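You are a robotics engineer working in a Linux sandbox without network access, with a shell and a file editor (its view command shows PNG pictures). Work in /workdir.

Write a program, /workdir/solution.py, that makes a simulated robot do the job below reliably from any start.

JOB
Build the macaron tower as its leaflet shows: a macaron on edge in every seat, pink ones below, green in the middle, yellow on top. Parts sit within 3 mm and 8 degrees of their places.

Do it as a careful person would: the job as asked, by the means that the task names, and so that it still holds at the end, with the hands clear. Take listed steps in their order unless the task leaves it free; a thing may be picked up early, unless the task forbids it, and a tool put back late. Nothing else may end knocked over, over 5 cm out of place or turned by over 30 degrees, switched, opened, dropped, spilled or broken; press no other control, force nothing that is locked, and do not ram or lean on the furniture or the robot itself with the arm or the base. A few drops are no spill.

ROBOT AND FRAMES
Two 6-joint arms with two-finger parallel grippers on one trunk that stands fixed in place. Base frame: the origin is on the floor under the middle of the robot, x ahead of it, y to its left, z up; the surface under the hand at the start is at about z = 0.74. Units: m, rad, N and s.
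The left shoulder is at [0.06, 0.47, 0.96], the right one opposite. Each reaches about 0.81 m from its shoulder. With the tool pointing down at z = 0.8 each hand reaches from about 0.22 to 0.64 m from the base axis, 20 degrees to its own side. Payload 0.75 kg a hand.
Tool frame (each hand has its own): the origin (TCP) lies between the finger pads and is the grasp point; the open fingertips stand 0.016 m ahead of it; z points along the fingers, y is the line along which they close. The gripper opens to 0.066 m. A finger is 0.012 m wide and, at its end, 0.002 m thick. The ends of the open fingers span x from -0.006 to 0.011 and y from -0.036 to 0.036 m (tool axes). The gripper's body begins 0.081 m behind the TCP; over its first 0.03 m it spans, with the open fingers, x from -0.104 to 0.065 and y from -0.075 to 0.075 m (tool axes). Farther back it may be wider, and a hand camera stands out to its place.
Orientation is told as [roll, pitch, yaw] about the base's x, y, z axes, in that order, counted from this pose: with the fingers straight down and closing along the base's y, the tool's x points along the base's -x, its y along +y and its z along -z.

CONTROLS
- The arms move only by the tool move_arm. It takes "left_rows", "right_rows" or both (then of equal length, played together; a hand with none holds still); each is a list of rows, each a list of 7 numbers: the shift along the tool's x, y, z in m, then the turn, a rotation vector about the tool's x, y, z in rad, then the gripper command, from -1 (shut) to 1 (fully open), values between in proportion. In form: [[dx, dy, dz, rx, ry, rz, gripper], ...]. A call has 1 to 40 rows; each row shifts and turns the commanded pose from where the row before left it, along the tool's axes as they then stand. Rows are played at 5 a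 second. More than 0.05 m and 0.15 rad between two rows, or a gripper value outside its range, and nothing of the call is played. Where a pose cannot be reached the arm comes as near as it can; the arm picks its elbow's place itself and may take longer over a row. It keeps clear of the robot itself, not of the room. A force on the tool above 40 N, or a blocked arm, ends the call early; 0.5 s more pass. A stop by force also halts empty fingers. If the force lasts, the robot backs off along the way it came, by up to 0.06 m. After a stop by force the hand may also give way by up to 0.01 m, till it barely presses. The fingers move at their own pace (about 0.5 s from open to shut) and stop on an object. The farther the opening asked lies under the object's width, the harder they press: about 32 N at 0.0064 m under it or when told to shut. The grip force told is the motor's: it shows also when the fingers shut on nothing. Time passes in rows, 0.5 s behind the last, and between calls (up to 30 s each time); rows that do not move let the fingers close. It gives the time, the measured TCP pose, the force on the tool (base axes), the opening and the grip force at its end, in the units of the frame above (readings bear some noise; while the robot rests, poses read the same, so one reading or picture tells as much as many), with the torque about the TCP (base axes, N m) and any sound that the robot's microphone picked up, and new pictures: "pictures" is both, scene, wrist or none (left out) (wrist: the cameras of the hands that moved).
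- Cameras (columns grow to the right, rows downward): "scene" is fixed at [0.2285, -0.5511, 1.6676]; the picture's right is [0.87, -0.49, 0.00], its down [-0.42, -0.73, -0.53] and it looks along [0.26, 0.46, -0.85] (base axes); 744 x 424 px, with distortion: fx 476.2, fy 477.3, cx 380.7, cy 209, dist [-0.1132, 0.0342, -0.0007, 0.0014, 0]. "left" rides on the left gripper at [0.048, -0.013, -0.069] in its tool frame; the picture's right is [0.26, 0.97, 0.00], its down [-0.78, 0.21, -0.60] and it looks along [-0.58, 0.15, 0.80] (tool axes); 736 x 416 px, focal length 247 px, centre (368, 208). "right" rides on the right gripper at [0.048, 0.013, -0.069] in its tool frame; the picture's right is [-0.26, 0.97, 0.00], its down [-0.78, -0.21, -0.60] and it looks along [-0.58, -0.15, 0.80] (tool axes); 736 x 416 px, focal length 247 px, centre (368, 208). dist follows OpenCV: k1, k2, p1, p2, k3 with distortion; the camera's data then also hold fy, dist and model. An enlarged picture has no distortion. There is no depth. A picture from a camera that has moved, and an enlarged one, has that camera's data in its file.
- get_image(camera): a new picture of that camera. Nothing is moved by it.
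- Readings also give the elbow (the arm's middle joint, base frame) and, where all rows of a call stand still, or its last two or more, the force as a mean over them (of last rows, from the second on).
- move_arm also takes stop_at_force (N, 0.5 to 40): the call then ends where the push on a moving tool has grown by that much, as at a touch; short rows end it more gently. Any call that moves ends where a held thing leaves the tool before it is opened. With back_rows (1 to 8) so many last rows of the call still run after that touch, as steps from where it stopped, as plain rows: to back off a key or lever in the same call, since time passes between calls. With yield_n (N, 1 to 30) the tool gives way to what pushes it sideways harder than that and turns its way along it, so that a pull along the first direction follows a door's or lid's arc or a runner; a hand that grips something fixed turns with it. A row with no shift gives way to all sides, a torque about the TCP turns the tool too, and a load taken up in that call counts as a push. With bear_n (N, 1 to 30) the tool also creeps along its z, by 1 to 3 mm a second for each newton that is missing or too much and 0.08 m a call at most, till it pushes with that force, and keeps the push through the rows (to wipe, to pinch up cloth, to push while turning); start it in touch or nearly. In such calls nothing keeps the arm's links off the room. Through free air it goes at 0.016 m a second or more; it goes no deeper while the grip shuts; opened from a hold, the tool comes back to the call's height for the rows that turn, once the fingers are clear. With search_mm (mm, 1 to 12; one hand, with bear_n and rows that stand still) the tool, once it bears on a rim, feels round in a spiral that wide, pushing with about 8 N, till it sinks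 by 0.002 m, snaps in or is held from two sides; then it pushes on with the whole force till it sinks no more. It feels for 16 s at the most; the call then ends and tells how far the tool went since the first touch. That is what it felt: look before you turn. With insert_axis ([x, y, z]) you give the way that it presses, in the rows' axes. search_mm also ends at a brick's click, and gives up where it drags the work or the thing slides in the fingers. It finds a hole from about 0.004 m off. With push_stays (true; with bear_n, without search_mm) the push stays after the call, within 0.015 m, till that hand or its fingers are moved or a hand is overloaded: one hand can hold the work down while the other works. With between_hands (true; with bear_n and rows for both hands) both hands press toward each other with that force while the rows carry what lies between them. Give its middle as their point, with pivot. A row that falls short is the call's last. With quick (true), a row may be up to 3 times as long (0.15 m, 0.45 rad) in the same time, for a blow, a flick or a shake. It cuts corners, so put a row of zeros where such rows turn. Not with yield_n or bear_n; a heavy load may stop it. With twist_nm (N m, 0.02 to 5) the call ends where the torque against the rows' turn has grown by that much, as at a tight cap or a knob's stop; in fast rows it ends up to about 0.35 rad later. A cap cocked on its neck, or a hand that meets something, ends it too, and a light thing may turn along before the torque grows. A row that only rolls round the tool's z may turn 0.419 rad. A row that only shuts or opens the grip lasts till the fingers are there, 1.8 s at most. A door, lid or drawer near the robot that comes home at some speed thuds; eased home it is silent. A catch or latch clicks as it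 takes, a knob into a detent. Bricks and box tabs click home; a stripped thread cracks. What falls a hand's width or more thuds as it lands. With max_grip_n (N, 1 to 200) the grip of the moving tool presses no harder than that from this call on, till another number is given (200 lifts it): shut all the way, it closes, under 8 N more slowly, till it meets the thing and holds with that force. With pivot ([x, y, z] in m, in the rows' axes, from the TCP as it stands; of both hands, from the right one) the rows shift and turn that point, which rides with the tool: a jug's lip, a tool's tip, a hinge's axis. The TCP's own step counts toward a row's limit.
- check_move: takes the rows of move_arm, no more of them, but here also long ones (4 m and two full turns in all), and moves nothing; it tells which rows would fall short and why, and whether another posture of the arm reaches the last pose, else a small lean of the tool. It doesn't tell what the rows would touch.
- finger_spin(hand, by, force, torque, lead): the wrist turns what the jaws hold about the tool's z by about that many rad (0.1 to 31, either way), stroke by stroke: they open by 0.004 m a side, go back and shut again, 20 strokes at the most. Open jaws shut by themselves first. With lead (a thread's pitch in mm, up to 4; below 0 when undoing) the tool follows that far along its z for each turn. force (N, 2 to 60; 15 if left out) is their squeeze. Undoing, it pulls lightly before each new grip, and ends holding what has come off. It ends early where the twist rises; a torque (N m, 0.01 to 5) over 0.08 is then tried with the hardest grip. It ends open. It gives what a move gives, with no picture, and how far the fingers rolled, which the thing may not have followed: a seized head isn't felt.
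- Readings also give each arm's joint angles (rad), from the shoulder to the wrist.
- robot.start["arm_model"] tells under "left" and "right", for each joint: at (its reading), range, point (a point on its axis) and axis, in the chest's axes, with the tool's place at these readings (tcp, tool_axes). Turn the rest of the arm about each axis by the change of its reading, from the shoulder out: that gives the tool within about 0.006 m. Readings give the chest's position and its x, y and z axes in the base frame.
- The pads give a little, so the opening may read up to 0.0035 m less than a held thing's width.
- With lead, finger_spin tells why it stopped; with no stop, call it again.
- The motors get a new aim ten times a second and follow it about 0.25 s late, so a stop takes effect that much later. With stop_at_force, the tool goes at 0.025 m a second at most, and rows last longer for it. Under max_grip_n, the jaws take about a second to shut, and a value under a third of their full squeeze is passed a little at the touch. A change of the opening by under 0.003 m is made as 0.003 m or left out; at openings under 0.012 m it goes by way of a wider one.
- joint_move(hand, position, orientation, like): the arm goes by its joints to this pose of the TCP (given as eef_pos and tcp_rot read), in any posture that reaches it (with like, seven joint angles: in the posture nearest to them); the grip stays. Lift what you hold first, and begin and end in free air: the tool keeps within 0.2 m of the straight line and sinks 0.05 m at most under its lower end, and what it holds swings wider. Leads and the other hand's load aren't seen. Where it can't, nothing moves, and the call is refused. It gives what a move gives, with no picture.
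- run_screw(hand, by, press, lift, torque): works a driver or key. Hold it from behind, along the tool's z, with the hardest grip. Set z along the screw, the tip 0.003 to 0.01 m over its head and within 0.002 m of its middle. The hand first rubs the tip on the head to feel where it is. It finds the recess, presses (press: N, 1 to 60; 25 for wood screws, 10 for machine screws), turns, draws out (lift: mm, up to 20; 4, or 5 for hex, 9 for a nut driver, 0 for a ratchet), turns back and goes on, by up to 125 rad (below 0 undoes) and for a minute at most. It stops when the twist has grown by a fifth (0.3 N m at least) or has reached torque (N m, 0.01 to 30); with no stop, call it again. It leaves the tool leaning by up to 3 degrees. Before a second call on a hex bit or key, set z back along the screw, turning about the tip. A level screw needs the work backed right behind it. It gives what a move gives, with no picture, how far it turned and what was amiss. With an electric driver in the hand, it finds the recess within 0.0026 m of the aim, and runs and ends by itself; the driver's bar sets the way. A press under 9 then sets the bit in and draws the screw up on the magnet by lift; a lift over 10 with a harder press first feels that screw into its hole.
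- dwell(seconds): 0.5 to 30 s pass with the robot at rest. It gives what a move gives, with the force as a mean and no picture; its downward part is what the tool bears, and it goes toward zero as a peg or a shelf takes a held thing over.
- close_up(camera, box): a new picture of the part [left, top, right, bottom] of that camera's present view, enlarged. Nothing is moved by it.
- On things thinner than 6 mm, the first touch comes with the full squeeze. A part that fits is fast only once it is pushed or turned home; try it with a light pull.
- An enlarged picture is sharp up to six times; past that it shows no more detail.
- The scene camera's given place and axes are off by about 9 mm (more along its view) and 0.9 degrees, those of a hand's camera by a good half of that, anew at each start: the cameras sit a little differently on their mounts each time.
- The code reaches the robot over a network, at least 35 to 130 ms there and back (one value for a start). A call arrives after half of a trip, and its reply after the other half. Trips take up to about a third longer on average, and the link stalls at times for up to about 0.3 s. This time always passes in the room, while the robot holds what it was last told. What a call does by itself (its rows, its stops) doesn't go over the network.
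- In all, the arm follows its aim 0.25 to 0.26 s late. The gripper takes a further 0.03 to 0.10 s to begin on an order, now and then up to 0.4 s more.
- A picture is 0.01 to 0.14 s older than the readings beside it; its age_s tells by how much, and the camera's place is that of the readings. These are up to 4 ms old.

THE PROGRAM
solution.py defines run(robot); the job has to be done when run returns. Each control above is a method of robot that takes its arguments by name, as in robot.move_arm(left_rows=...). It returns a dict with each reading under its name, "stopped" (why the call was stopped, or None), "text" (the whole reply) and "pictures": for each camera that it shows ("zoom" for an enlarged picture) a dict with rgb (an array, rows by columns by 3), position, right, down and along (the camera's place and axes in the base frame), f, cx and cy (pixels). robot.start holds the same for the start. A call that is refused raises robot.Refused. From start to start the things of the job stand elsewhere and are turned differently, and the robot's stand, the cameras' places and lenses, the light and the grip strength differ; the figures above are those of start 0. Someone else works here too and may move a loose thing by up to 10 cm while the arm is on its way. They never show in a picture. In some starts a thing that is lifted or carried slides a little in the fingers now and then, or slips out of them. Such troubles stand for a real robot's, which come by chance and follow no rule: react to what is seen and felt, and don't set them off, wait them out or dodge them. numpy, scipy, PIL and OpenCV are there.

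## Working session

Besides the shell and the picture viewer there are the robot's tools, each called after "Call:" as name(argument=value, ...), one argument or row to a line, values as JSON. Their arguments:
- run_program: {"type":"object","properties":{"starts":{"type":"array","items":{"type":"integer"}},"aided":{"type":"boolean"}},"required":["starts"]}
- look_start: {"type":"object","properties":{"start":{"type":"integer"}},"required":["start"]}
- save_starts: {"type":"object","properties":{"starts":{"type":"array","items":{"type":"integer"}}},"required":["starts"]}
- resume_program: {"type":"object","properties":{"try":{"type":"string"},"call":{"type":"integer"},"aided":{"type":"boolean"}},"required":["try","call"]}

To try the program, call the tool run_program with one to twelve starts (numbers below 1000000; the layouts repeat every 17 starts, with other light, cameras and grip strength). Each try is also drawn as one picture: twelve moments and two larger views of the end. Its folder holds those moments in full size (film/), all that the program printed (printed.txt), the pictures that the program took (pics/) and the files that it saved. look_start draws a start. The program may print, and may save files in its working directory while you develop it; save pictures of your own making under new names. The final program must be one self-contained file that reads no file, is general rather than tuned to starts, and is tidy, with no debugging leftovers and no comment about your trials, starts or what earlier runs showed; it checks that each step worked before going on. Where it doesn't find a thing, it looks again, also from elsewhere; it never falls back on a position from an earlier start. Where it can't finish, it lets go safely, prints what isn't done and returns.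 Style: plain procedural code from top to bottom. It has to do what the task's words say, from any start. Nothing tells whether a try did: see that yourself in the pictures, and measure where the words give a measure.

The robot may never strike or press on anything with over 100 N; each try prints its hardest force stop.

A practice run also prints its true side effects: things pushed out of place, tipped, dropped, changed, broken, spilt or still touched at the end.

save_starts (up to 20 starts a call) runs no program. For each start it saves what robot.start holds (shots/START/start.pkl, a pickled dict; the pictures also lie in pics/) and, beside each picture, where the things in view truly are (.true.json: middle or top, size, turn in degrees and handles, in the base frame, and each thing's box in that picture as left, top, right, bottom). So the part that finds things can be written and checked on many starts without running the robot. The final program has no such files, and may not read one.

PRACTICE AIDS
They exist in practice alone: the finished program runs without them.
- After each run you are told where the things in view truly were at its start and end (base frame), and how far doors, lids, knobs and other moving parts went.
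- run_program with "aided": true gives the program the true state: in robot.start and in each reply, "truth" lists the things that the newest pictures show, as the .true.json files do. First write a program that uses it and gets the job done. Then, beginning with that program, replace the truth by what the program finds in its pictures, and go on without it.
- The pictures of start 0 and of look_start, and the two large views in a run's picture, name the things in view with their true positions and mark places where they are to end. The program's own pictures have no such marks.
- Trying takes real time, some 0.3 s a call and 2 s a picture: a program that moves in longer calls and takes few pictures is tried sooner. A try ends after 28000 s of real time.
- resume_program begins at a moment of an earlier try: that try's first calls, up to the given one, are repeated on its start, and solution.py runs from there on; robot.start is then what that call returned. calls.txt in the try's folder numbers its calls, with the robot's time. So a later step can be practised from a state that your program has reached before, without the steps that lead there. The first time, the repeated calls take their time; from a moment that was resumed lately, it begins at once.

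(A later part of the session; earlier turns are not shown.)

```bash
cd /workdir && ls -la . src dev bak && wc -l src/* && cat src/00* src/10* src/20* src/25*
```

```text
.:
total 104
drwxr-xr-x 10 agent agent  4096 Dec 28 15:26 .
drwxr-xr-x 22 root  root   4096 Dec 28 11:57 ..
drwxr-xr-x  2 agent agent  4096 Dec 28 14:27 __pycache__
drwxr-xr-x  3 agent agent  4096 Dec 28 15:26 bak
drwxr-xr-x  2 agent agent  4096 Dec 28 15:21 dev
drwxr-xr-x  2 agent agent  4096 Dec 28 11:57 pics
drwxr-xr-x 43 agent agent  4096 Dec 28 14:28 runs
drwxr-xr-x 19 agent agent  4096 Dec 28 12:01 shots
-rw-r--r--  1 agent agent 58073 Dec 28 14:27 solution.py
drwxr-xr-x  2 agent agent  4096 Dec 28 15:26 src
drwxr-xr-x  3 agent agent  4096 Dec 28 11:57 start0

bak:
total 12
drwxr-xr-x  3 agent agent 4096 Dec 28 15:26 .
drwxr-xr-x 10 agent agent 4096 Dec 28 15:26 ..
drwxr-xr-x  2 agent agent 4096 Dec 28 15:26 src_022

dev:
total 776
drwxr-xr-x  2 agent agent   4096 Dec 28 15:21 .
drwxr-xr-x 10 agent agent   4096 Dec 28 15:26 ..
-rw-r--r--  1 agent agent   1651 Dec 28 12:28 an6.py
-rw-r--r--  1 agent agent  17748 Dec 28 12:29 an6_2.pkl
-rw-r--r--  1 agent agent    492 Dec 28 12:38 an7.py
-rw-r--r--  1 agent agent   3124 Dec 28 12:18 ba.py
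-rw-r--r--  1 agent agent   5104 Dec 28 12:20 ba2.pkl
-rw-r--r--  1 agent agent    703 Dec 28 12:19 ba2.py
-rw-r--r--  1 agent agent   5223 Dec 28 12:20 ba3.pkl
-rw-r--r--  1 agent agent    816 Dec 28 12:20 ba3.py
-rw-r--r--  1 agent agent   1339 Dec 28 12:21 ba4.py
-rw-r--r--  1 agent agent   1709 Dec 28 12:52 ba5.py
-rw-r--r--  1 agent agent   2006 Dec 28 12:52 ba6.py
-rw-r--r--  1 agent agent   3962 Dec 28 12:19 ba_poses.pkl
-rw-r--r--  1 agent agent   2943 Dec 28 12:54 balib.py
-rwxr-xr-x  1 agent agent    105 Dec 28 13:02 build.sh
-rw-r--r--  1 agent agent    717 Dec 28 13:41 ck.py
-rw-r--r--  1 agent agent   1074 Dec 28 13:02 common.py
-rw-r--r--  1 agent agent    855 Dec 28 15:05 crop.py
-rw-r--r--  1 agent agent    847 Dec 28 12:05 e1.py
-rw-r--r--  1 agent agent    785 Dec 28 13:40 e10.py
-rw-r--r--  1 agent agent   1177 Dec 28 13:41 e11.py
-rw-r--r--  1 agent agent   1559 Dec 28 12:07 e2.py
-rw-r--r--  1 agent agent   1441 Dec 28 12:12 e3.py
-rw-r--r--  1 agent agent    772 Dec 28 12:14 e4.py
-rw-r--r--  1 agent agent   1185 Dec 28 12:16 e5.py
-rw-r--r--  1 agent agent   1617 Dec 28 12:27 e6.py
-rw-r--r--  1 agent agent   2146 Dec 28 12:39 e7.py
-rw-r--r--  1 agent agent    905 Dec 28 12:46 e8.py
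-rw-r--r--  1 agent agent   3509 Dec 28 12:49 e9.py
-rw-r--r--  1 agent agent   1553 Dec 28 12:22 fin0.py
-rw-r--r--  1 agent agent   1807 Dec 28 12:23 fin1.py
-rw-r--r--  1 agent agent    454 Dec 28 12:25 fin2.pkl
-rw-r--r--  1 agent agent   2157 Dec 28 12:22 fin2.py
-rw-r--r--  1 agent agent   2166 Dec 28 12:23 fin3.py
-rw-r--r--  1 agent agent   1208 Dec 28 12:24 fin4.py
-rw-r--r--  1 agent agent   2372 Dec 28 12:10 fit0.py
-rw-r--r--  1 agent agent   1483 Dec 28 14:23 held_data.py
-rw-r--r--  1 agent agent   1457 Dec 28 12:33 layouts.py
-rw-r--r--  1 agent agent   3135 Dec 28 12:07 lib0.py
-rw-r--r--  1 agent agent 535803 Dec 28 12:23 m1.jpg
-rw-r--r--  1 agent agent    615 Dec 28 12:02 mont.py
-rw-r--r--  1 agent agent   8672 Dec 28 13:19 old_solids.py
-rwxr-xr-x  1 agent agent    282 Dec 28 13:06 resume.sh
-rw-r--r--  1 agent agent    885 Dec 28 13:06 show.py
-rw-r--r--  1 agent agent   1478 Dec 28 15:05 stats.py
-rw-r--r--  1 agent agent    497 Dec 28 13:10 t_held.py
-rw-r--r--  1 agent agent    521 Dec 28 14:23 t_held2.py
-rw-r--r--  1 agent agent    850 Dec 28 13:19 t_loc.py
-rw-r--r--  1 agent agent   1252 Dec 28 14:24 t_mac.py
-rw-r--r--  1 agent agent   1772 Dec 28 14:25 t_mac2.py
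-rw-r--r--  1 agent agent    882 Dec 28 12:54 t_scene.py
-rw-r--r--  1 agent agent   1834 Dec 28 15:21 t_seat.py
-rw-r--r--  1 agent agent    157 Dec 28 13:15 t_truth.py
-rw-r--r--  1 agent agent   5085 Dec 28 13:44 trace.py

src:
total 92
drwxr-xr-x  2 agent agent 4096 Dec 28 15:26 .
drwxr-xr-x 10 agent agent 4096 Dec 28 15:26 ..
-rw-r--r--  1 agent agent 1128 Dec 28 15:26 10_math.py
-rw-r--r--  1 agent agent 9627 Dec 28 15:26 20_solids.py
-rw-r--r--  1 agent agent 3377 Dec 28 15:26 25_search.py
-rw-r--r--  1 agent agent 4616 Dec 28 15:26 30_parts.py
-rw-r--r--  1 agent agent 8778 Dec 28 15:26 40_arm.py
-rw-r--r--  1 agent agent 9596 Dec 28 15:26 50_seeing.py
-rw-r--r--  1 agent agent 9591 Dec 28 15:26 55_colours.py
-rw-r--r--  1 agent agent 5902 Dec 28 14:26 60_macarons.py
-rw-r--r--  1 agent agent 7003 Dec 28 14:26 70_tiers.py
-rw-r--r--  1 agent agent 3535 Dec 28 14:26 90_run.py
   61 src/10_math.py
  185 src/20_solids.py
   61 src/25_search.py
   87 src/30_parts.py
  195 src/40_arm.py
  211 src/50_seeing.py
  174 src/55_colours.py
  131 src/60_macarons.py
  147 src/70_tiers.py
   80 src/90_run.py
 1332 total
import cv2
import numpy as np
from scipy.spatial import ConvexHull
from scipy.spatial.transform import Rotation

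MM = 0.001
DEG = np.pi / 180
UP = np.array([0, 0, 1.0])


# ---------------------------------------------------------------- poses (4 x 4 matrices)

def pose(shift=(0, 0, 0), turn=(0, 0, 0)):
    T = np.eye(4)
    T[:3, :3] = Rotation.from_rotvec(np.array(turn, float)).as_matrix()
    T[:3, 3] = shift
    return T


def rot_x(angle):
    return pose(turn=(angle, 0, 0))


def rot_y(angle):
    return pose(turn=(0, angle, 0))


def rot_z(angle):
    return pose(turn=(0, 0, angle))


def inv(T):
    return np.linalg.inv(T)


def apply(T, points):
    return np.asarray(points) @ T[:3, :3].T + T[:3, 3]


def turn_of(T):
    return Rotation.from_matrix(T[:3, :3]).as_rotvec()


def yaw_of(T):
    return np.arctan2(T[1, 0] - T[0, 1], T[0, 0] + T[1, 1])


def norm(v):
    return np.linalg.norm(v, axis=-1)


def wrap(angle, period=2 * np.pi):
    return (angle + period / 2) % period - period / 2


def raised(T, height):
    return pose((0, 0, height)) @ T


def azimuth_of(v):
    return np.arctan2(v[1], v[0])

# ---------------------------------------------------------------- shapes made of convex solids

def lathe(profile, sides):
    """Corners of a solid of revolution about z, from (radius, height) pairs in mm."""
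    a = np.arange(sides) * 2 * np.pi / sides
    return np.vstack([np.c_[r * np.cos(a), r * np.sin(a), np.full(sides, z)] for r, z in profile]) * MM


def box(x, y, z):
    return np.array([(a, b, c) for a in x for b in y for c in z]) * MM


def shape(solids, spacing=2.5 * MM, crease=35 * DEG, contrast=5):
    """The planes of convex solids, and points along their edges.

    Each edge point has its place, its direction, the normals on both sides, whether it is a crease, its weight,
    and the contrast from which an edge in a picture counts for it."""
    hulls, parts = [], []
    for corners in solids:
        hull = ConvexHull(corners)
        middle = corners.mean(0)
        hulls.append((np.unique(hull.equations.round(6), axis=0), middle, norm(corners - middle).max()))
        face, side = np.nonzero(hull.neighbors > np.arange(len(hull.neighbors))[:, None])
        n1, n2 = hull.equations[face, :3], hull.equations[hull.neighbors[face, side], :3]
        a, b = corners[hull.simplices[face, (side + 1) % 3]], corners[hull.simplices[face, (side + 2) % 3]]
        count = np.where((n1 * n2).sum(1) < 0.99999, np.maximum(1, np.round(norm(b - a) / spacing)), 0).astype(int)
        k = np.repeat(np.arange(len(count)), count)
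        along = np.concatenate([(np.arange(n) + 0.5) / n for n in count if n])[:, None]
        parts.append(np.c_[a[k] + along * (b - a)[k], ((b - a) / norm(b - a)[:, None])[k], n1[k], n2[k],
                           (n1 * n2).sum(1)[k] < np.cos(crease), np.minimum(1, norm(b - a)[k] / count[k] / spacing),
                           np.full(len(k), contrast)])
    return {'hulls': hulls, 'edges': np.vstack(parts)}


def blank(form):
    """A shape that hides what is behind it, but whose own edges are not looked for."""
    return {'hulls': form['hulls'], 'edges': form['edges'][:0]}


def joined(pieces):
    """One shape from (shape, pose) pairs."""
    hulls, edges = [], []
    for form, T in pieces:
        hulls += [(planes @ inv(T), apply(T, middle), radius) for planes, middle, radius in form['hulls']]
        e = form['edges']
        edges.append(np.hstack([apply(T, e[:, :3]), *(e[:, k:k + 3] @ T[:3, :3].T for k in (3, 6, 9)), e[:, 12:]]))
    return {'hulls': hulls, 'edges': np.vstack(edges)}


def gaps(points, pieces, enough=0.03):
    """The distances from the points to the (shape, pose) pairs, counted up to enough; below 0 inside them."""
    least = np.full(len(points), enough)
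    for form, T in pieces:
        p = apply(inv(T), points)
        for planes, middle, radius in form['hulls']:
            k = np.nonzero(norm(p - middle) < radius + enough)[0]
            least[k] = np.minimum(least[k], (p[k] @ planes[:, :3].T + planes[:, 3]).max(1))
    return least


def hidden(points, eye, pieces):
    """Which points are hidden from the eye by the (shape, pose) pairs."""
    result = np.zeros(len(points), bool)
    for form, T in pieces:
        p, e = apply(inv(T), points), apply(inv(T), eye)
        ray = e - p
        for planes, middle, radius in form['hulls']:
            t = np.clip(((middle - p) * ray).sum(1) / (ray * ray).sum(1), 0, 1)
            k = np.nonzero((norm(p + t[:, None] * ray - middle) < radius) & ~result)[0]
            if len(k):
                slope = ray[k] @ planes[:, :3].T + 1e-12
                t = -(p[k] @ planes[:, :3].T + planes[:, 3] + 0.12 * MM) / slope
                result[k] = np.where(slope < 0, t, 0).max(1).clip(0) < np.where(slope > 0, t, 1).min(1).clip(None, 1)
    return result


def project(view, points):
    """Pixels and depths of points that are given in the frame of the view's camera pose."""
    p = apply(inv(view['pose']), points)
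    depth = p[..., 2]
    return p[..., :2] / np.maximum(depth, 0.005)[..., None] * view['f'] + view['centre'], depth


def in_picture(view, pixels, margin=2):
    height, width = view['rgb'].shape[:2]
    return ((pixels > margin) & (pixels < [width - 1 - margin, height - 1 - margin])).all(-1)


def outline(view, form, T, others=(), margin=2):
    """The edge points of a shape that the view shows."""
    e = form['edges']
    eye = view['pose'][:3, 3]
    ray = apply(inv(T), eye) - e[:, :3]
    front1, front2 = (ray * e[:, 6:9]).sum(1) > 0, (ray * e[:, 9:12]).sum(1) > 0
    e = e[(front1 ^ front2) | (front1 & (e[:, 12] > 0))]
    pixels, depth = project(view, apply(T, e[:, :3]))
    e = e[in_picture(view, pixels, margin) & (depth > 0.02)]
    return e[~hidden(apply(T, e[:, :3]), eye, [(form, T), *others])]


def view_of(picture):
    """A picture without distortion, with its camera's pose."""
    T = np.eye(4)
    T[:3, :3] = Rotation.from_matrix(np.c_[picture['right'], picture['down'], picture['along']]).as_matrix()
    T[:3, 3] = picture['position']
    rgb, f = np.ascontiguousarray(picture['rgb']), picture['f']
    centre = np.array([picture['cx'], picture['cy']]) - 0.5
    if picture.get('dist') is not None:
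        given = np.array([[f, 0, centre[0]], [0, picture.get('fy', f), centre[1]], [0, 0, 1]])
        plain = np.array([[f, 0, centre[0]], [0, f, centre[1]], [0, 0, 1]])
        rgb = cv2.undistort(rgb, given, np.array(picture['dist'], float), None, plain)
    return {'rgb': rgb, 'pose': T, 'f': f, 'centre': centre}


def normals_of(view, points, directions):
    """Pixels of edge points, and the edges' normals in the picture."""
    pixels = project(view, points)[0]
    d = project(view, points + 0.2 * MM * directions)[0] - pixels
    return pixels, d[..., ::-1] * [-1, 1] / (norm(d)[..., None] + 1e-9)


def edges_across(view, pixels, normals, reach, contrast):
    """Offsets and strengths (0 to 1) of the picture's edges along each normal."""
    if 'smooth' not in view:
        view['smooth'] = cv2.GaussianBlur(view['rgb'].astype(np.float32), (0, 0), 0.7)
    steps = np.arange(-reach - 2, reach + 2.1, 0.5)
    profile = 0
    for aside in (-1.5, 0, 1.5):
        at = (pixels + aside * normals[:, ::-1] * [-1, 1])[:, None] + steps[:, None] * normals[:, None]
        profile = profile + cv2.remap(view['smooth'], at.astype(np.float32), None, cv2.INTER_LINEAR,
                                      borderMode=cv2.BORDER_REPLICATE) / 3
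    slope = norm(profile[:, 3:] - profile[:, :-3]) / 1.5
    before, here, after = slope[:, :-2], slope[:, 1:-1], slope[:, 2:]
    peak = (here > before) & (here >= after)
    offsets = steps[1:-4] + 0.75 + 0.25 * np.where(peak, (before - after) / (before - 2 * here + after - 1e-6), 0)
    return offsets, peak * here ** 2 / (here ** 2 + contrast[:, None] ** 2)


def match_table(offsets, strengths, grid, width):
    """For each edge point and each offset of the grid: the likeliest edge near it, and how well that bears it out."""
    strongest = np.argsort(-strengths, axis=1)[:, :8]
    offsets, strengths = (np.take_along_axis(values, strongest, 1) for values in (offsets, strengths))
    best = (strengths[:, None] * np.exp(-0.5 * ((offsets[:, None] - grid[:, None]) / width) ** 2)).argmax(2)
    return np.take_along_axis(offsets, best, 1), np.take_along_axis(strengths, best, 1)


def stepped(T, step):
    """The pose T moved by a shift and a turn about its own axes."""
    return T @ pose(step[:3], step[3:])


def fit(view, form, T, spread, others=(), scatters=(4, 2, 0), blur=1):
    """Pulls a shape's edges onto the picture's edges; spread tells how far each of its six freedoms may go.

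    Each round starts from many poses, scattered by so many pixels, and keeps the best.
    Gives the pose and the share of the outline that was found."""
    start, stiffness, dice = T, np.diag(1 / np.array(spread, float) ** 2), np.random.default_rng(0)
    for scatter in scatters:
        edges = outline(view, form, T, others)
        if len(edges) < 10:
            return T, 0
        points, weights, numbers = edges[:, :3], edges[:, 13], np.arange(len(edges))
        pixels, normals = normals_of(view, apply(T, points), edges[:, 3:6] @ T[:3, :3].T)
        J = np.array([((project(view, apply(stepped(T, step), points))[0] - pixels) * normals).sum(1)
                      for step in np.eye(6) * 1e-5]).T / 1e-5
        reach = int(2.5 * scatter + 3 * blur)
        found, grid = edges_across(view, pixels, normals, reach, edges[:, 14]), np.arange(-reach, reach + 0.1, 0.5)
        gone = np.r_[(inv(start) @ T)[:3, 3], turn_of(inv(start) @ T)]
        cloud = inv(stiffness + 6 * J.T @ (J * weights[:, None]) / weights.sum() / (scatter + 0.01) ** 2)
        steps = dice.normal(size=(1 + int(20 * scatter), 6)) @ np.linalg.cholesky(cloud).T
        steps[0] = 0
        for width in np.array((2, 1.4, 1) if scatter else (1,)) * blur:
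            offsets, strengths = match_table(*found, grid, width)
            for _ in range(4):
                moved = steps @ J.T
                k = (2 * (moved + reach)).round().astype(int).clip(0, len(grid) - 1)
                liking = weights * strengths[numbers, k] * np.exp(-0.5 * ((offsets[numbers, k] - moved) / width) ** 2)
                A = stiffness + (liking @ (J[:, :, None] * J[:, None]).reshape(-1, 36)).reshape(-1, 6, 6) / width ** 2
                b = (liking * offsets[numbers, k]) @ J / width ** 2 - stiffness @ gone
                steps = np.linalg.solve(A, b[..., None])[..., 0]
        best = (liking.sum(1) - 0.5 * ((gone + steps) ** 2 @ stiffness.diagonal())).argmax()
        T, score = stepped(T, steps[best]), liking[best].sum() / (weights.sum() + 3)
    return T, score



def cube(reach, step):
    """Shifts on a grid, as far as reach along each axis."""
    line = np.arange(-round(reach / step), round(reach / step) + 1) * step
    return np.array(np.meshgrid(line, line, line)).reshape(3, -1).T


def best_of(fits):
    return max(fits, key=lambda result: result[1])


def edge_maps(view, blur):
    """For six directions, how near each pixel is to an edge across that direction."""
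    grey = cv2.GaussianBlur(view['rgb'].astype(np.float32), (0, 0), 0.9)
    gx, gy = cv2.Sobel(grey, -1, 1, 0) / 8, cv2.Sobel(grey, -1, 0, 1) / 8
    whole = (gx ** 2 + gy ** 2).sum(2)
    maps = []
    for angle in np.arange(6) * np.pi / 6:
        c, s = np.cos(angle), np.sin(angle)
        part = ((gx * c + gy * s) ** 2).sum(2).astype(np.float32)
        beside = [cv2.warpAffine(part, np.array([[1, 0, k * c], [0, 1, k * s]]), part.shape[::-1]) for k in (-1, 1)]
        edge = ((part >= np.maximum(*beside)) * (part / (whole + 1e-6)) ** 4 * part / (part + 16)).astype(np.float32)
        near = np.minimum(1, cv2.GaussianBlur(edge, (0, 0), blur) * blur * 2.5)
        maps.append(near - 0.7 * cv2.GaussianBlur(near, (0, 0), 3 * blur))
    return np.array(maps)


def edge_scores(view, maps, form, T, shifts, others=()):
    """How well the outline of a shape lies on the picture's edges when it is shifted from the pose T."""
    edges = outline(view, form, T, others, margin=-40)
    if len(edges) < 10:
        return np.zeros(len(shifts))
    edges = edges[np.searchsorted(np.cumsum(edges[:, 13]), np.linspace(0, edges[:, 13].sum(), 302)[1:-1])]
    points = apply(T, edges[:, :3])
    normals = normals_of(view, points, edges[:, 3:6] @ T[:3, :3].T)[1]
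    direction = np.round(np.arctan2(normals[:, 1], normals[:, 0]) / (np.pi / 6)).astype(int) % 6
    into_camera = inv(view['pose']).astype(np.float32)
    p = apply(into_camera, points.astype(np.float32)) + (shifts.astype(np.float32) @ into_camera[:3, :3].T)[:, None]
    scale = view['f'] / np.maximum(p[..., 2], 0.005)
    column, row = ((p[..., k] * scale + (view['centre'][k] + 0.5)).astype(int) for k in (0, 1))
    inside = (column > 1) & (column < maps.shape[2] - 2) & (row > 1) & (row < maps.shape[1] - 2)
    return (maps[direction, row * inside, column * inside] * inside).sum(1) / (0.5 * inside.sum(1) + 150)


def search(view, form, T, reach, yaws, others=(), heights=(0,), step=3 * MM, count=3):
    """The likeliest few poses of a shape that stands within reach of T, turned by one of the yaws."""
    maps = edge_maps(view, np.clip(0.5 * step * view['f'] / norm(T[:3, 3] - view['pose'][:3, 3]), 1, 6))
    tiles = int(np.ceil(reach / 0.07))
    middles = (2 * np.arange(tiles) + 1 - tiles) * reach / tiles
    line = np.arange(-reach / tiles, reach / tiles + step / 2, step)
    shifts = np.array([(x, y, z) for x in line for y in line for z in heights])
    starts = [pose((x, y, 0)) @ T @ rot_z(yaw) for x in middles for y in middles for yaw in yaws]
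    scores = np.array([edge_scores(view, maps, form, start, shifts, others) for start in starts])
    places = np.array([start[:3, 3] + shifts for start in starts])
    poses = []
    for _ in range(count):
        i, k = np.unravel_index(scores.argmax(), scores.shape)
        poses.append(pose(shifts[k]) @ starts[i])
        scores[norm((places - places[i, k])[..., :2]) < max(2.5 * step, reach / 10)] = -1
    return posescat: 'src/00*': No such file or directory
```

```bash
cd /workdir && cat src/30* src/40*
```

```text
# ---------------------------------------------------------------- the parts (sizes in mm)

TABLE = 0.74
LEAN = 10 * DEG
MACARON_RADIUS = 20.5 * MM


def pocket(back_height):
    """A seat: x runs along it, y through the macaron's faces, z up from its floor."""
    walls = [np.array([(x, side * y, z) for x in (-20.4, 20.4)
                       for y, z in ((12.35, -3), (15.1, -3), (15.1, height), (12.35, height - 2))]) * MM
             for side, height in ((-1, back_height), (1, 10.75))]
    ends = [np.array([(side * x, y, z) for y in (-12.35, 12.35)
                      for x, z in ((9.7, 0), (9.7, -3), (20.4, -3), (20.4, 10.75))]) * MM for side in (-1, 1)]
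    return walls + ends


def peg(height):
    """The three-cornered peg on a column; one of its long faces looks along x."""
    return np.vstack([apply(rot_z(k * 120 * DEG), np.array([(6 - cut, side * (5.77 - 0.577 * cut), height + z)]) * MM)
                      for cut, z in ((0, 0), (0, 9.5), (1.8, 12)) for k in range(3) for side in (-1, 1)])


def tier(name, count, first, ring, floor, radius, column, solids):
    floors = [rot_z((first + 360 * k / count - 90) * DEG) @ pose((0, ring * MM, floor * MM)) @ rot_x(LEAN)
              for k in range(count)]
    solids = solids + [lathe([(16.1, floor - 3.3), (14, column)], 32)]
    solids += [apply(T, solid) for T in floors for solid in pocket(17.75)]
    return {'name': name, 'shape': shape(solids), 'radius': radius * MM, 'column': column * MM,
            'period': 360 / count * DEG, 'height': (column + 12) * MM,
            'seats': [T @ pose((0, 0, MACARON_RADIUS)) for T in floors]}


BASE = tier('base', 9, 30, 82, 18.4, 107, 68,
            [lathe([(107, 0), (107, 7.7), (103, 12)], 72), lathe([(98.3, 12), (98.3, 15)], 72), peg(68)])
MIDDLE = tier('middle tier', 6, 0, 58, 6.3, 78, 56, [lathe([(78, 0), (78, 3)], 72), peg(56)])
TOP = tier('top tier', 3, 30, 36, 6.3, 57, 56,
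           [lathe([(57.1, 0), (57.1, 3)], 72), lathe([(8, 56), (6, 60)], 24),
            lathe([(6, 60), (10.6, 67.7), (5.3, 77.7)], 24)])
TOP['height'] = 78 * MM
PEG = shape([peg(0)], 1 * MM, contrast=3)


MACARON_SOLID = apply(rot_x(90 * DEG), lathe([(r, side * z) for side in (-1, 1) for r, z in (
    (7, 11.5), (13, 11.15), (17.2, 9.9), (20.1, 7.6), (20.7, 5.7))], 32))
MACARON = shape([MACARON_SOLID], crease=90 * DEG, contrast=15)
SHELL = ((7, 11.5), (13, 11.2), (17.2, 9.9), (20.3, 7.7), (20.9, 3.2))
LONE_MACARON = shape([apply(rot_x(90 * DEG), lathe(profile, 32))
                      for profile in (SHELL, [(r, -z) for r, z in SHELL], ((17, -3.2), (17, 3.2)))], 1.5 * MM, 60 * DEG, 6)
SLOTS = [pose((x * 45.8 * MM, y * 51.9 * MM, 27.5 * MM)) for x in (-1, 0, 1) for y in (-1, 0, 1)]
SLOT_WALLS = blank(shape([box((-67.5, 67.5), (y + side * 12.5, y + side * 14.3), (4, 17))
                          for y in (-51.9, 0, 51.9) for side in (-1, 1)]))
RACK = {'name': 'rack', 'radius': 104 * MM, 'period': np.pi, 'height': 48 * MM, 'seats': SLOTS,
        'shape': joined([(shape([box((-69.6, 69.6), (-77.2, 77.2), (0, 4.3))], contrast=10), np.eye(4)),
                         (SLOT_WALLS, np.eye(4))])}
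STRAY = {'name': 'stray macaron', 'radius': MACARON_RADIUS, 'height': MACARON_RADIUS, 'seats': [np.eye(4)],
         'shape': {'hulls': [], 'edges': MACARON['edges'][:0]}}


def finger_solids(opening):
    """Both fingers in the tool frame."""
    def inner(z):
        return 0.111 * (16 - z)

    wedge = [(x, y, z) for x, outer, z in ((9.2, 1.6, 16), (-0.9, 1.6, 16), (19.7, 27.1, -39.2), (-28.8, 24.7, -58))
             for y in (inner(z), outer)]
    knuckle = [(x, y, z) for x, z in ((19.7, -39.2), (26.9, -45.3), (27.9, -49.3), (27.7, -53), (25.7, -55.8),
                                      (21.8, -58.5), (-10, -58.5)) for y in (inner(z), 26.7)]
    root = [(x, y, z) for x in (-30, 19) for y in (8, 27) for z in (-58, -81)]
    return [(np.array(solid) * MM + [0, opening / 2, 0]) * [1, side, 1]
            for side in (1, -1) for solid in (wedge, knuckle, root)]


def finger_shape(opening):
    """The fingers, with those of their edges that the hand's own camera shows well."""
    form = shape(finger_solids(opening), 1.5 * MM)
    x, _, z = form['edges'][:, :3].T
    form['edges'] = form['edges'][(z > -0.036) | ((z > -0.057) & ((x > 0.0205) | (x < -0.021)))]
    return form


def hand_shape(opening):
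    """The fingers with the gripper's body and the camera."""
    body = [box((-104, 65), (-40, 40), (-200, -81)), box((-40, 40), (-75, 75), (-111, -81)),
            box((35, 62), (-28, 28), (-81, -62))]
    return shape(finger_solids(opening) + body, 4 * MM)


# ---------------------------------------------------------------- the arms

FINGERS_DOWN = rot_y(np.pi)
LOWER_LIMITS = np.array([-3.05, -1.81, 0.2, -3.05, -1.83, -3.05])
UPPER_LIMITS = np.array([3.05, 1.22, 3.1, 3.05, 2.19, 3.05])
FULL_OPENING = 0.066


def tool_pose(hand, q):
    """Forward kinematics; both arms are counted with the right arm's signs."""
    return (pose(hand['shoulder']) @ rot_z(q[0]) @ rot_y(q[1]) @ pose((0.06, 0, 0.3)) @ rot_y(q[2])
            @ pose((0, 0, 0.3)) @ rot_z(q[3]) @ rot_y(q[4]) @ rot_z(q[5]) @ pose((0, 0, 0.1997)))


def joints_for(hand, T, like=None):
    """Inverse kinematics with the elbow up and the wrist as near to like as can be.

    Beyond the arm's length the elbow angle comes out under its limit."""
    wrist = T[:3, 3] - 0.1997 * T[:3, 2] - hand['shoulder']
    upper, kink = np.hypot(0.06, 0.3), np.arctan2(0.06, 0.3)
    bend = np.arccos(np.clip((wrist @ wrist - upper ** 2 - 0.09) / (0.6 * upper), -1, 1))
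    waist = np.arctan2(wrist[1], wrist[0])
    lift = np.arctan2(norm(wrist[:2]), wrist[2]) - np.arctan2(0.3 * np.sin(bend), upper + 0.3 * np.cos(bend)) - kink
    M = (rot_z(waist) @ rot_y(lift + bend + kink))[:3, :3].T @ T[:3, :3]
    postures = [np.array([waist, lift, bend + kink, np.arctan2(s * M[1, 2], s * M[0, 2]),
                          s * np.arccos(np.clip(M[2, 2], -1, 1)), np.arctan2(s * M[2, 1], -s * M[2, 0])]) for s in (1, -1)]
    return min(postures, key=lambda q: abs(q[3] - (0 if like is None else like[3])))


def within_limits(q):
    return q.clip(LOWER_LIMITS + 0.02, UPPER_LIMITS - 0.02)


def note_readings(hand, reply):
    side = hand['side']
    T = np.eye(4)
    T[:3, :3] = Rotation.from_euler('xyz', reply[side + '_tcp_rot']).as_matrix()
    T[:3, 3] = reply[side + '_eef_pos']
    like = np.delete(reply[side + '_joint angles'], 2) * np.where([1, 0, 0, 1, 0, 1], -hand['sign'], 1)
    hand.update(read=T @ FINGERS_DOWN, opening=reply[side + '_opening'], reply=reply)
    hand['q'] = joints_for(hand, hand['read'], like)


def new_hand(robot, side):
    start = robot.start
    hand = {'robot': robot, 'side': side, 'sign': 1 if side == 'left' else -1, 'grip': 1.0, 'bias': np.eye(4),
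            'shoulder': np.array(start['chest position']) + start['arm_model'][side]['point'][1],
            'lag': np.array([[0, 14, 8, 0, 0, 0], [5, 13.5, 7.5, 2.5, 2, 5]]).T * 0.001,
            'doubt': np.array([np.diag([0.006, 0.003]) ** 2] * 6), 'anchored': False, 'held': None}
    note_readings(hand, start)
    lens = view_of(start['pictures'][side])
    hand.update(command=hand['read'], lens=lens, given=inv(hand['read']) @ lens['pose'])
    return hand


def play(hand, poses, **options):
    """Plays the commanded poses as rows; tells whether all were played."""
    for first in range(0, len(poses), 40):
        rows = []
        for T in poses[first:first + 40]:
            step = inv(hand['command']) @ T
            rows.append([*step[:3, 3].tolist(), *turn_of(step).tolist(), hand['grip']])
            hand['command'] = T
        reply = hand['robot'].move_arm(**{hand['side'] + '_rows': rows}, **options)
        note_readings(hand, reply)
        if reply['stopped'] or 'out of reach' in reply['text']:
            hand.update(command=hand['read'], anchored=False)
            if 'left the tool' in reply['text']:
                hand['held'] = None
            return False
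    return True


def anchor(hand):
    """Gives the arm its present pose outright, so that the rows count from a known command again."""
    robot, side = hand['robot'], hand['side']
    T = tool_pose(hand, within_limits(hand['q'] - hand['lag'][:, 0]))
    angles = Rotation.from_matrix((T @ FINGERS_DOWN)[:3, :3]).as_euler('xyz')
    try:
        reply = robot.joint_move(hand=side, position=T[:3, 3].tolist(), orientation=angles.tolist(),
                                 like=list(hand['reply'][side + '_joint angles']))
    except robot.Refused:
        trace('anchor refused')
        return
    note_readings(hand, reply)
    hand.update(command=hand['read'] if reply['stopped'] else T, anchored=not reply['stopped'])


def rows_between(hand, q_from, q_to, speed):
    """Commanded poses along a straight line in joint space, at a speed of the TCP in m/s."""
    line = [tool_pose(hand, q_from + (q_to - q_from) * t) for t in np.linspace(0, 1, 9)]
    steps = [inv(a) @ b for a, b in zip(line, line[1:])]
    count = int(8 * max(max(norm(s[:3, 3]) * 5 / speed, norm(turn_of(s)) / min(0.14, 2 * speed)) for s in steps)) + 1
    return [tool_pose(hand, q_from + (q_to - q_from) * k / count) for k in range(1, count + 1)]


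def follow(hand, path, speed, learn=True, **options):
    """Takes the joints' readings along a path.

    A joint rests off its command by its sag, and by its friction against the way it came. Both are taken up
    beforehand, and a Kalman filter learns them from where the joint ends (but not from a stretched elbow)."""
    q, command, poses = hand['q'], joints_for(hand, hand['command'], hand['q']), []
    travelled = norm(path[-1][:3] - q[:3]) + 0.3 * np.abs(path[-1] - q)
    for goal in map(within_limits, path):
        way = np.c_[np.ones(6), -np.clip((goal - q) / 0.002, -1, 1)]
        lag = (hand['lag'] * way).sum(1)
        poses += rows_between(hand, command, q - lag, 0.2) + rows_between(hand, q - lag, goal - lag, speed)
        q, command = goal, goal - lag
    played = play(hand, poses, **options)
    if played and learn:
        hand['doubt'][:, 0, 0] += (0.01 * travelled) ** 2 + 0.0005 ** 2
        hand['doubt'][:, 1, 1] += (0.001 * travelled) ** 2
        spread = np.einsum('jab,jb->ja', hand['doubt'], way)
        gain = spread / ((spread * way).sum(1) + 0.002 ** 2)[:, None]
        surprise, folding = hand['q'] - q, np.array([0, -0.5, 1, 0, -0.5, 0])
        surprise -= folding * surprise[2] * np.exp(-(q[2] / 0.7) ** 4)
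        hand['lag'] += gain * surprise[:, None]
        hand['doubt'] -= gain[:, :, None] * spread[:, None, :]
    return played


def tool_now(hand):
    """Where the tool truly is, as far as the last look tells."""
    return hand['read'] @ hand['bias']


def joints_to(hand, T, like=None):
    return joints_for(hand, T @ inv(hand['bias']), hand['q'] if like is None else like)


def glide(hand, T, speed=0.04, **options):
    """A short move straight to a pose."""
    return follow(hand, [joints_to(hand, T)], speed, **options)


def line_up(hand, T, onward, tolerance=1 * MM):
    """Comes to a pose so that every joint's friction is already set for the move onward from there."""
    goal = joints_to(hand, T)
    before = goal - np.where(joints_to(hand, onward) > goal, 0.005, -0.005)
    for _ in range(3):
        if not (follow(hand, [before], 0.05) and follow(hand, [goal], 0.05)):
            return False
        if norm((tool_now(hand) - T)[:3, 3]) < tolerance:
            break
    trace('lined', inv(T) @ tool_now(hand))
    return True


def set_grip(hand, opening, force=200):
    hand['grip'] = float(np.clip(2 * opening / FULL_OPENING - 1, -1, 1))
    return play(hand, [hand['command']] * 3, max_grip_n=force)


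def holds(hand, width):
    """Whether the fingers are shut on something of that width; if not, the hand counts as empty."""
    if abs(hand['opening'] - width) > 3.5 * MM:
        hand['held'] = None
    return hand['held'] is not None


def back_off(hand, way, distances):
    start = tool_now(hand)
    return all(glide(hand, pose(way * distance) @ start, max(0.04, 2 * distance)) for distance in distances)


def strain(hand, T):
    """How near the joints come to their limits at a pose, or the wrist to being straight; over 1 is too near."""
    q = joints_to(hand, T, np.zeros(6))
    room = np.minimum(q - LOWER_LIMITS, UPPER_LIMITS - q) / [0.1, 0.1, 0.22, 1.3, 0.08, 0.2]
    return float(np.exp(1 - room.min()) + 0.7 * np.exp(-(q[4] / 0.3) ** 2))


def travel(hand, T, height, speed=0.2):
    """Goes up to a height, across, and down to a pose."""
    def high(P):
        return within_limits(joints_to(hand, raised(P, max(0, height - P[2, 3])), np.zeros(6)))

    hand['bias'] = np.eye(4)
    first, last = high(tool_now(hand)), high(T)
    if not hand['anchored']:
        follow(hand, [first], 0.1, learn=False)
        anchor(hand)
    middle = high(tool_pose(hand, (first + last) / 2))
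    if np.abs(middle - (first + last) / 2).max() > 0.5:
        middle = (first + last) / 2
    return follow(hand, [first, middle, last, joints_to(hand, T, np.zeros(6))], speed)


def rest(hand, height, inward=10 * DEG):
    """Folds the arm in front of its shoulder."""
    T = pose((*hand['shoulder'][:2], 1.0)) @ rot_z(-hand['sign'] * inward) @ pose((0.26, 0, 0)) @ FINGERS_DOWN
    return norm((tool_now(hand) - T)[:3, 3]) < 0.03 or travel(hand, T, height, 0.25)
```

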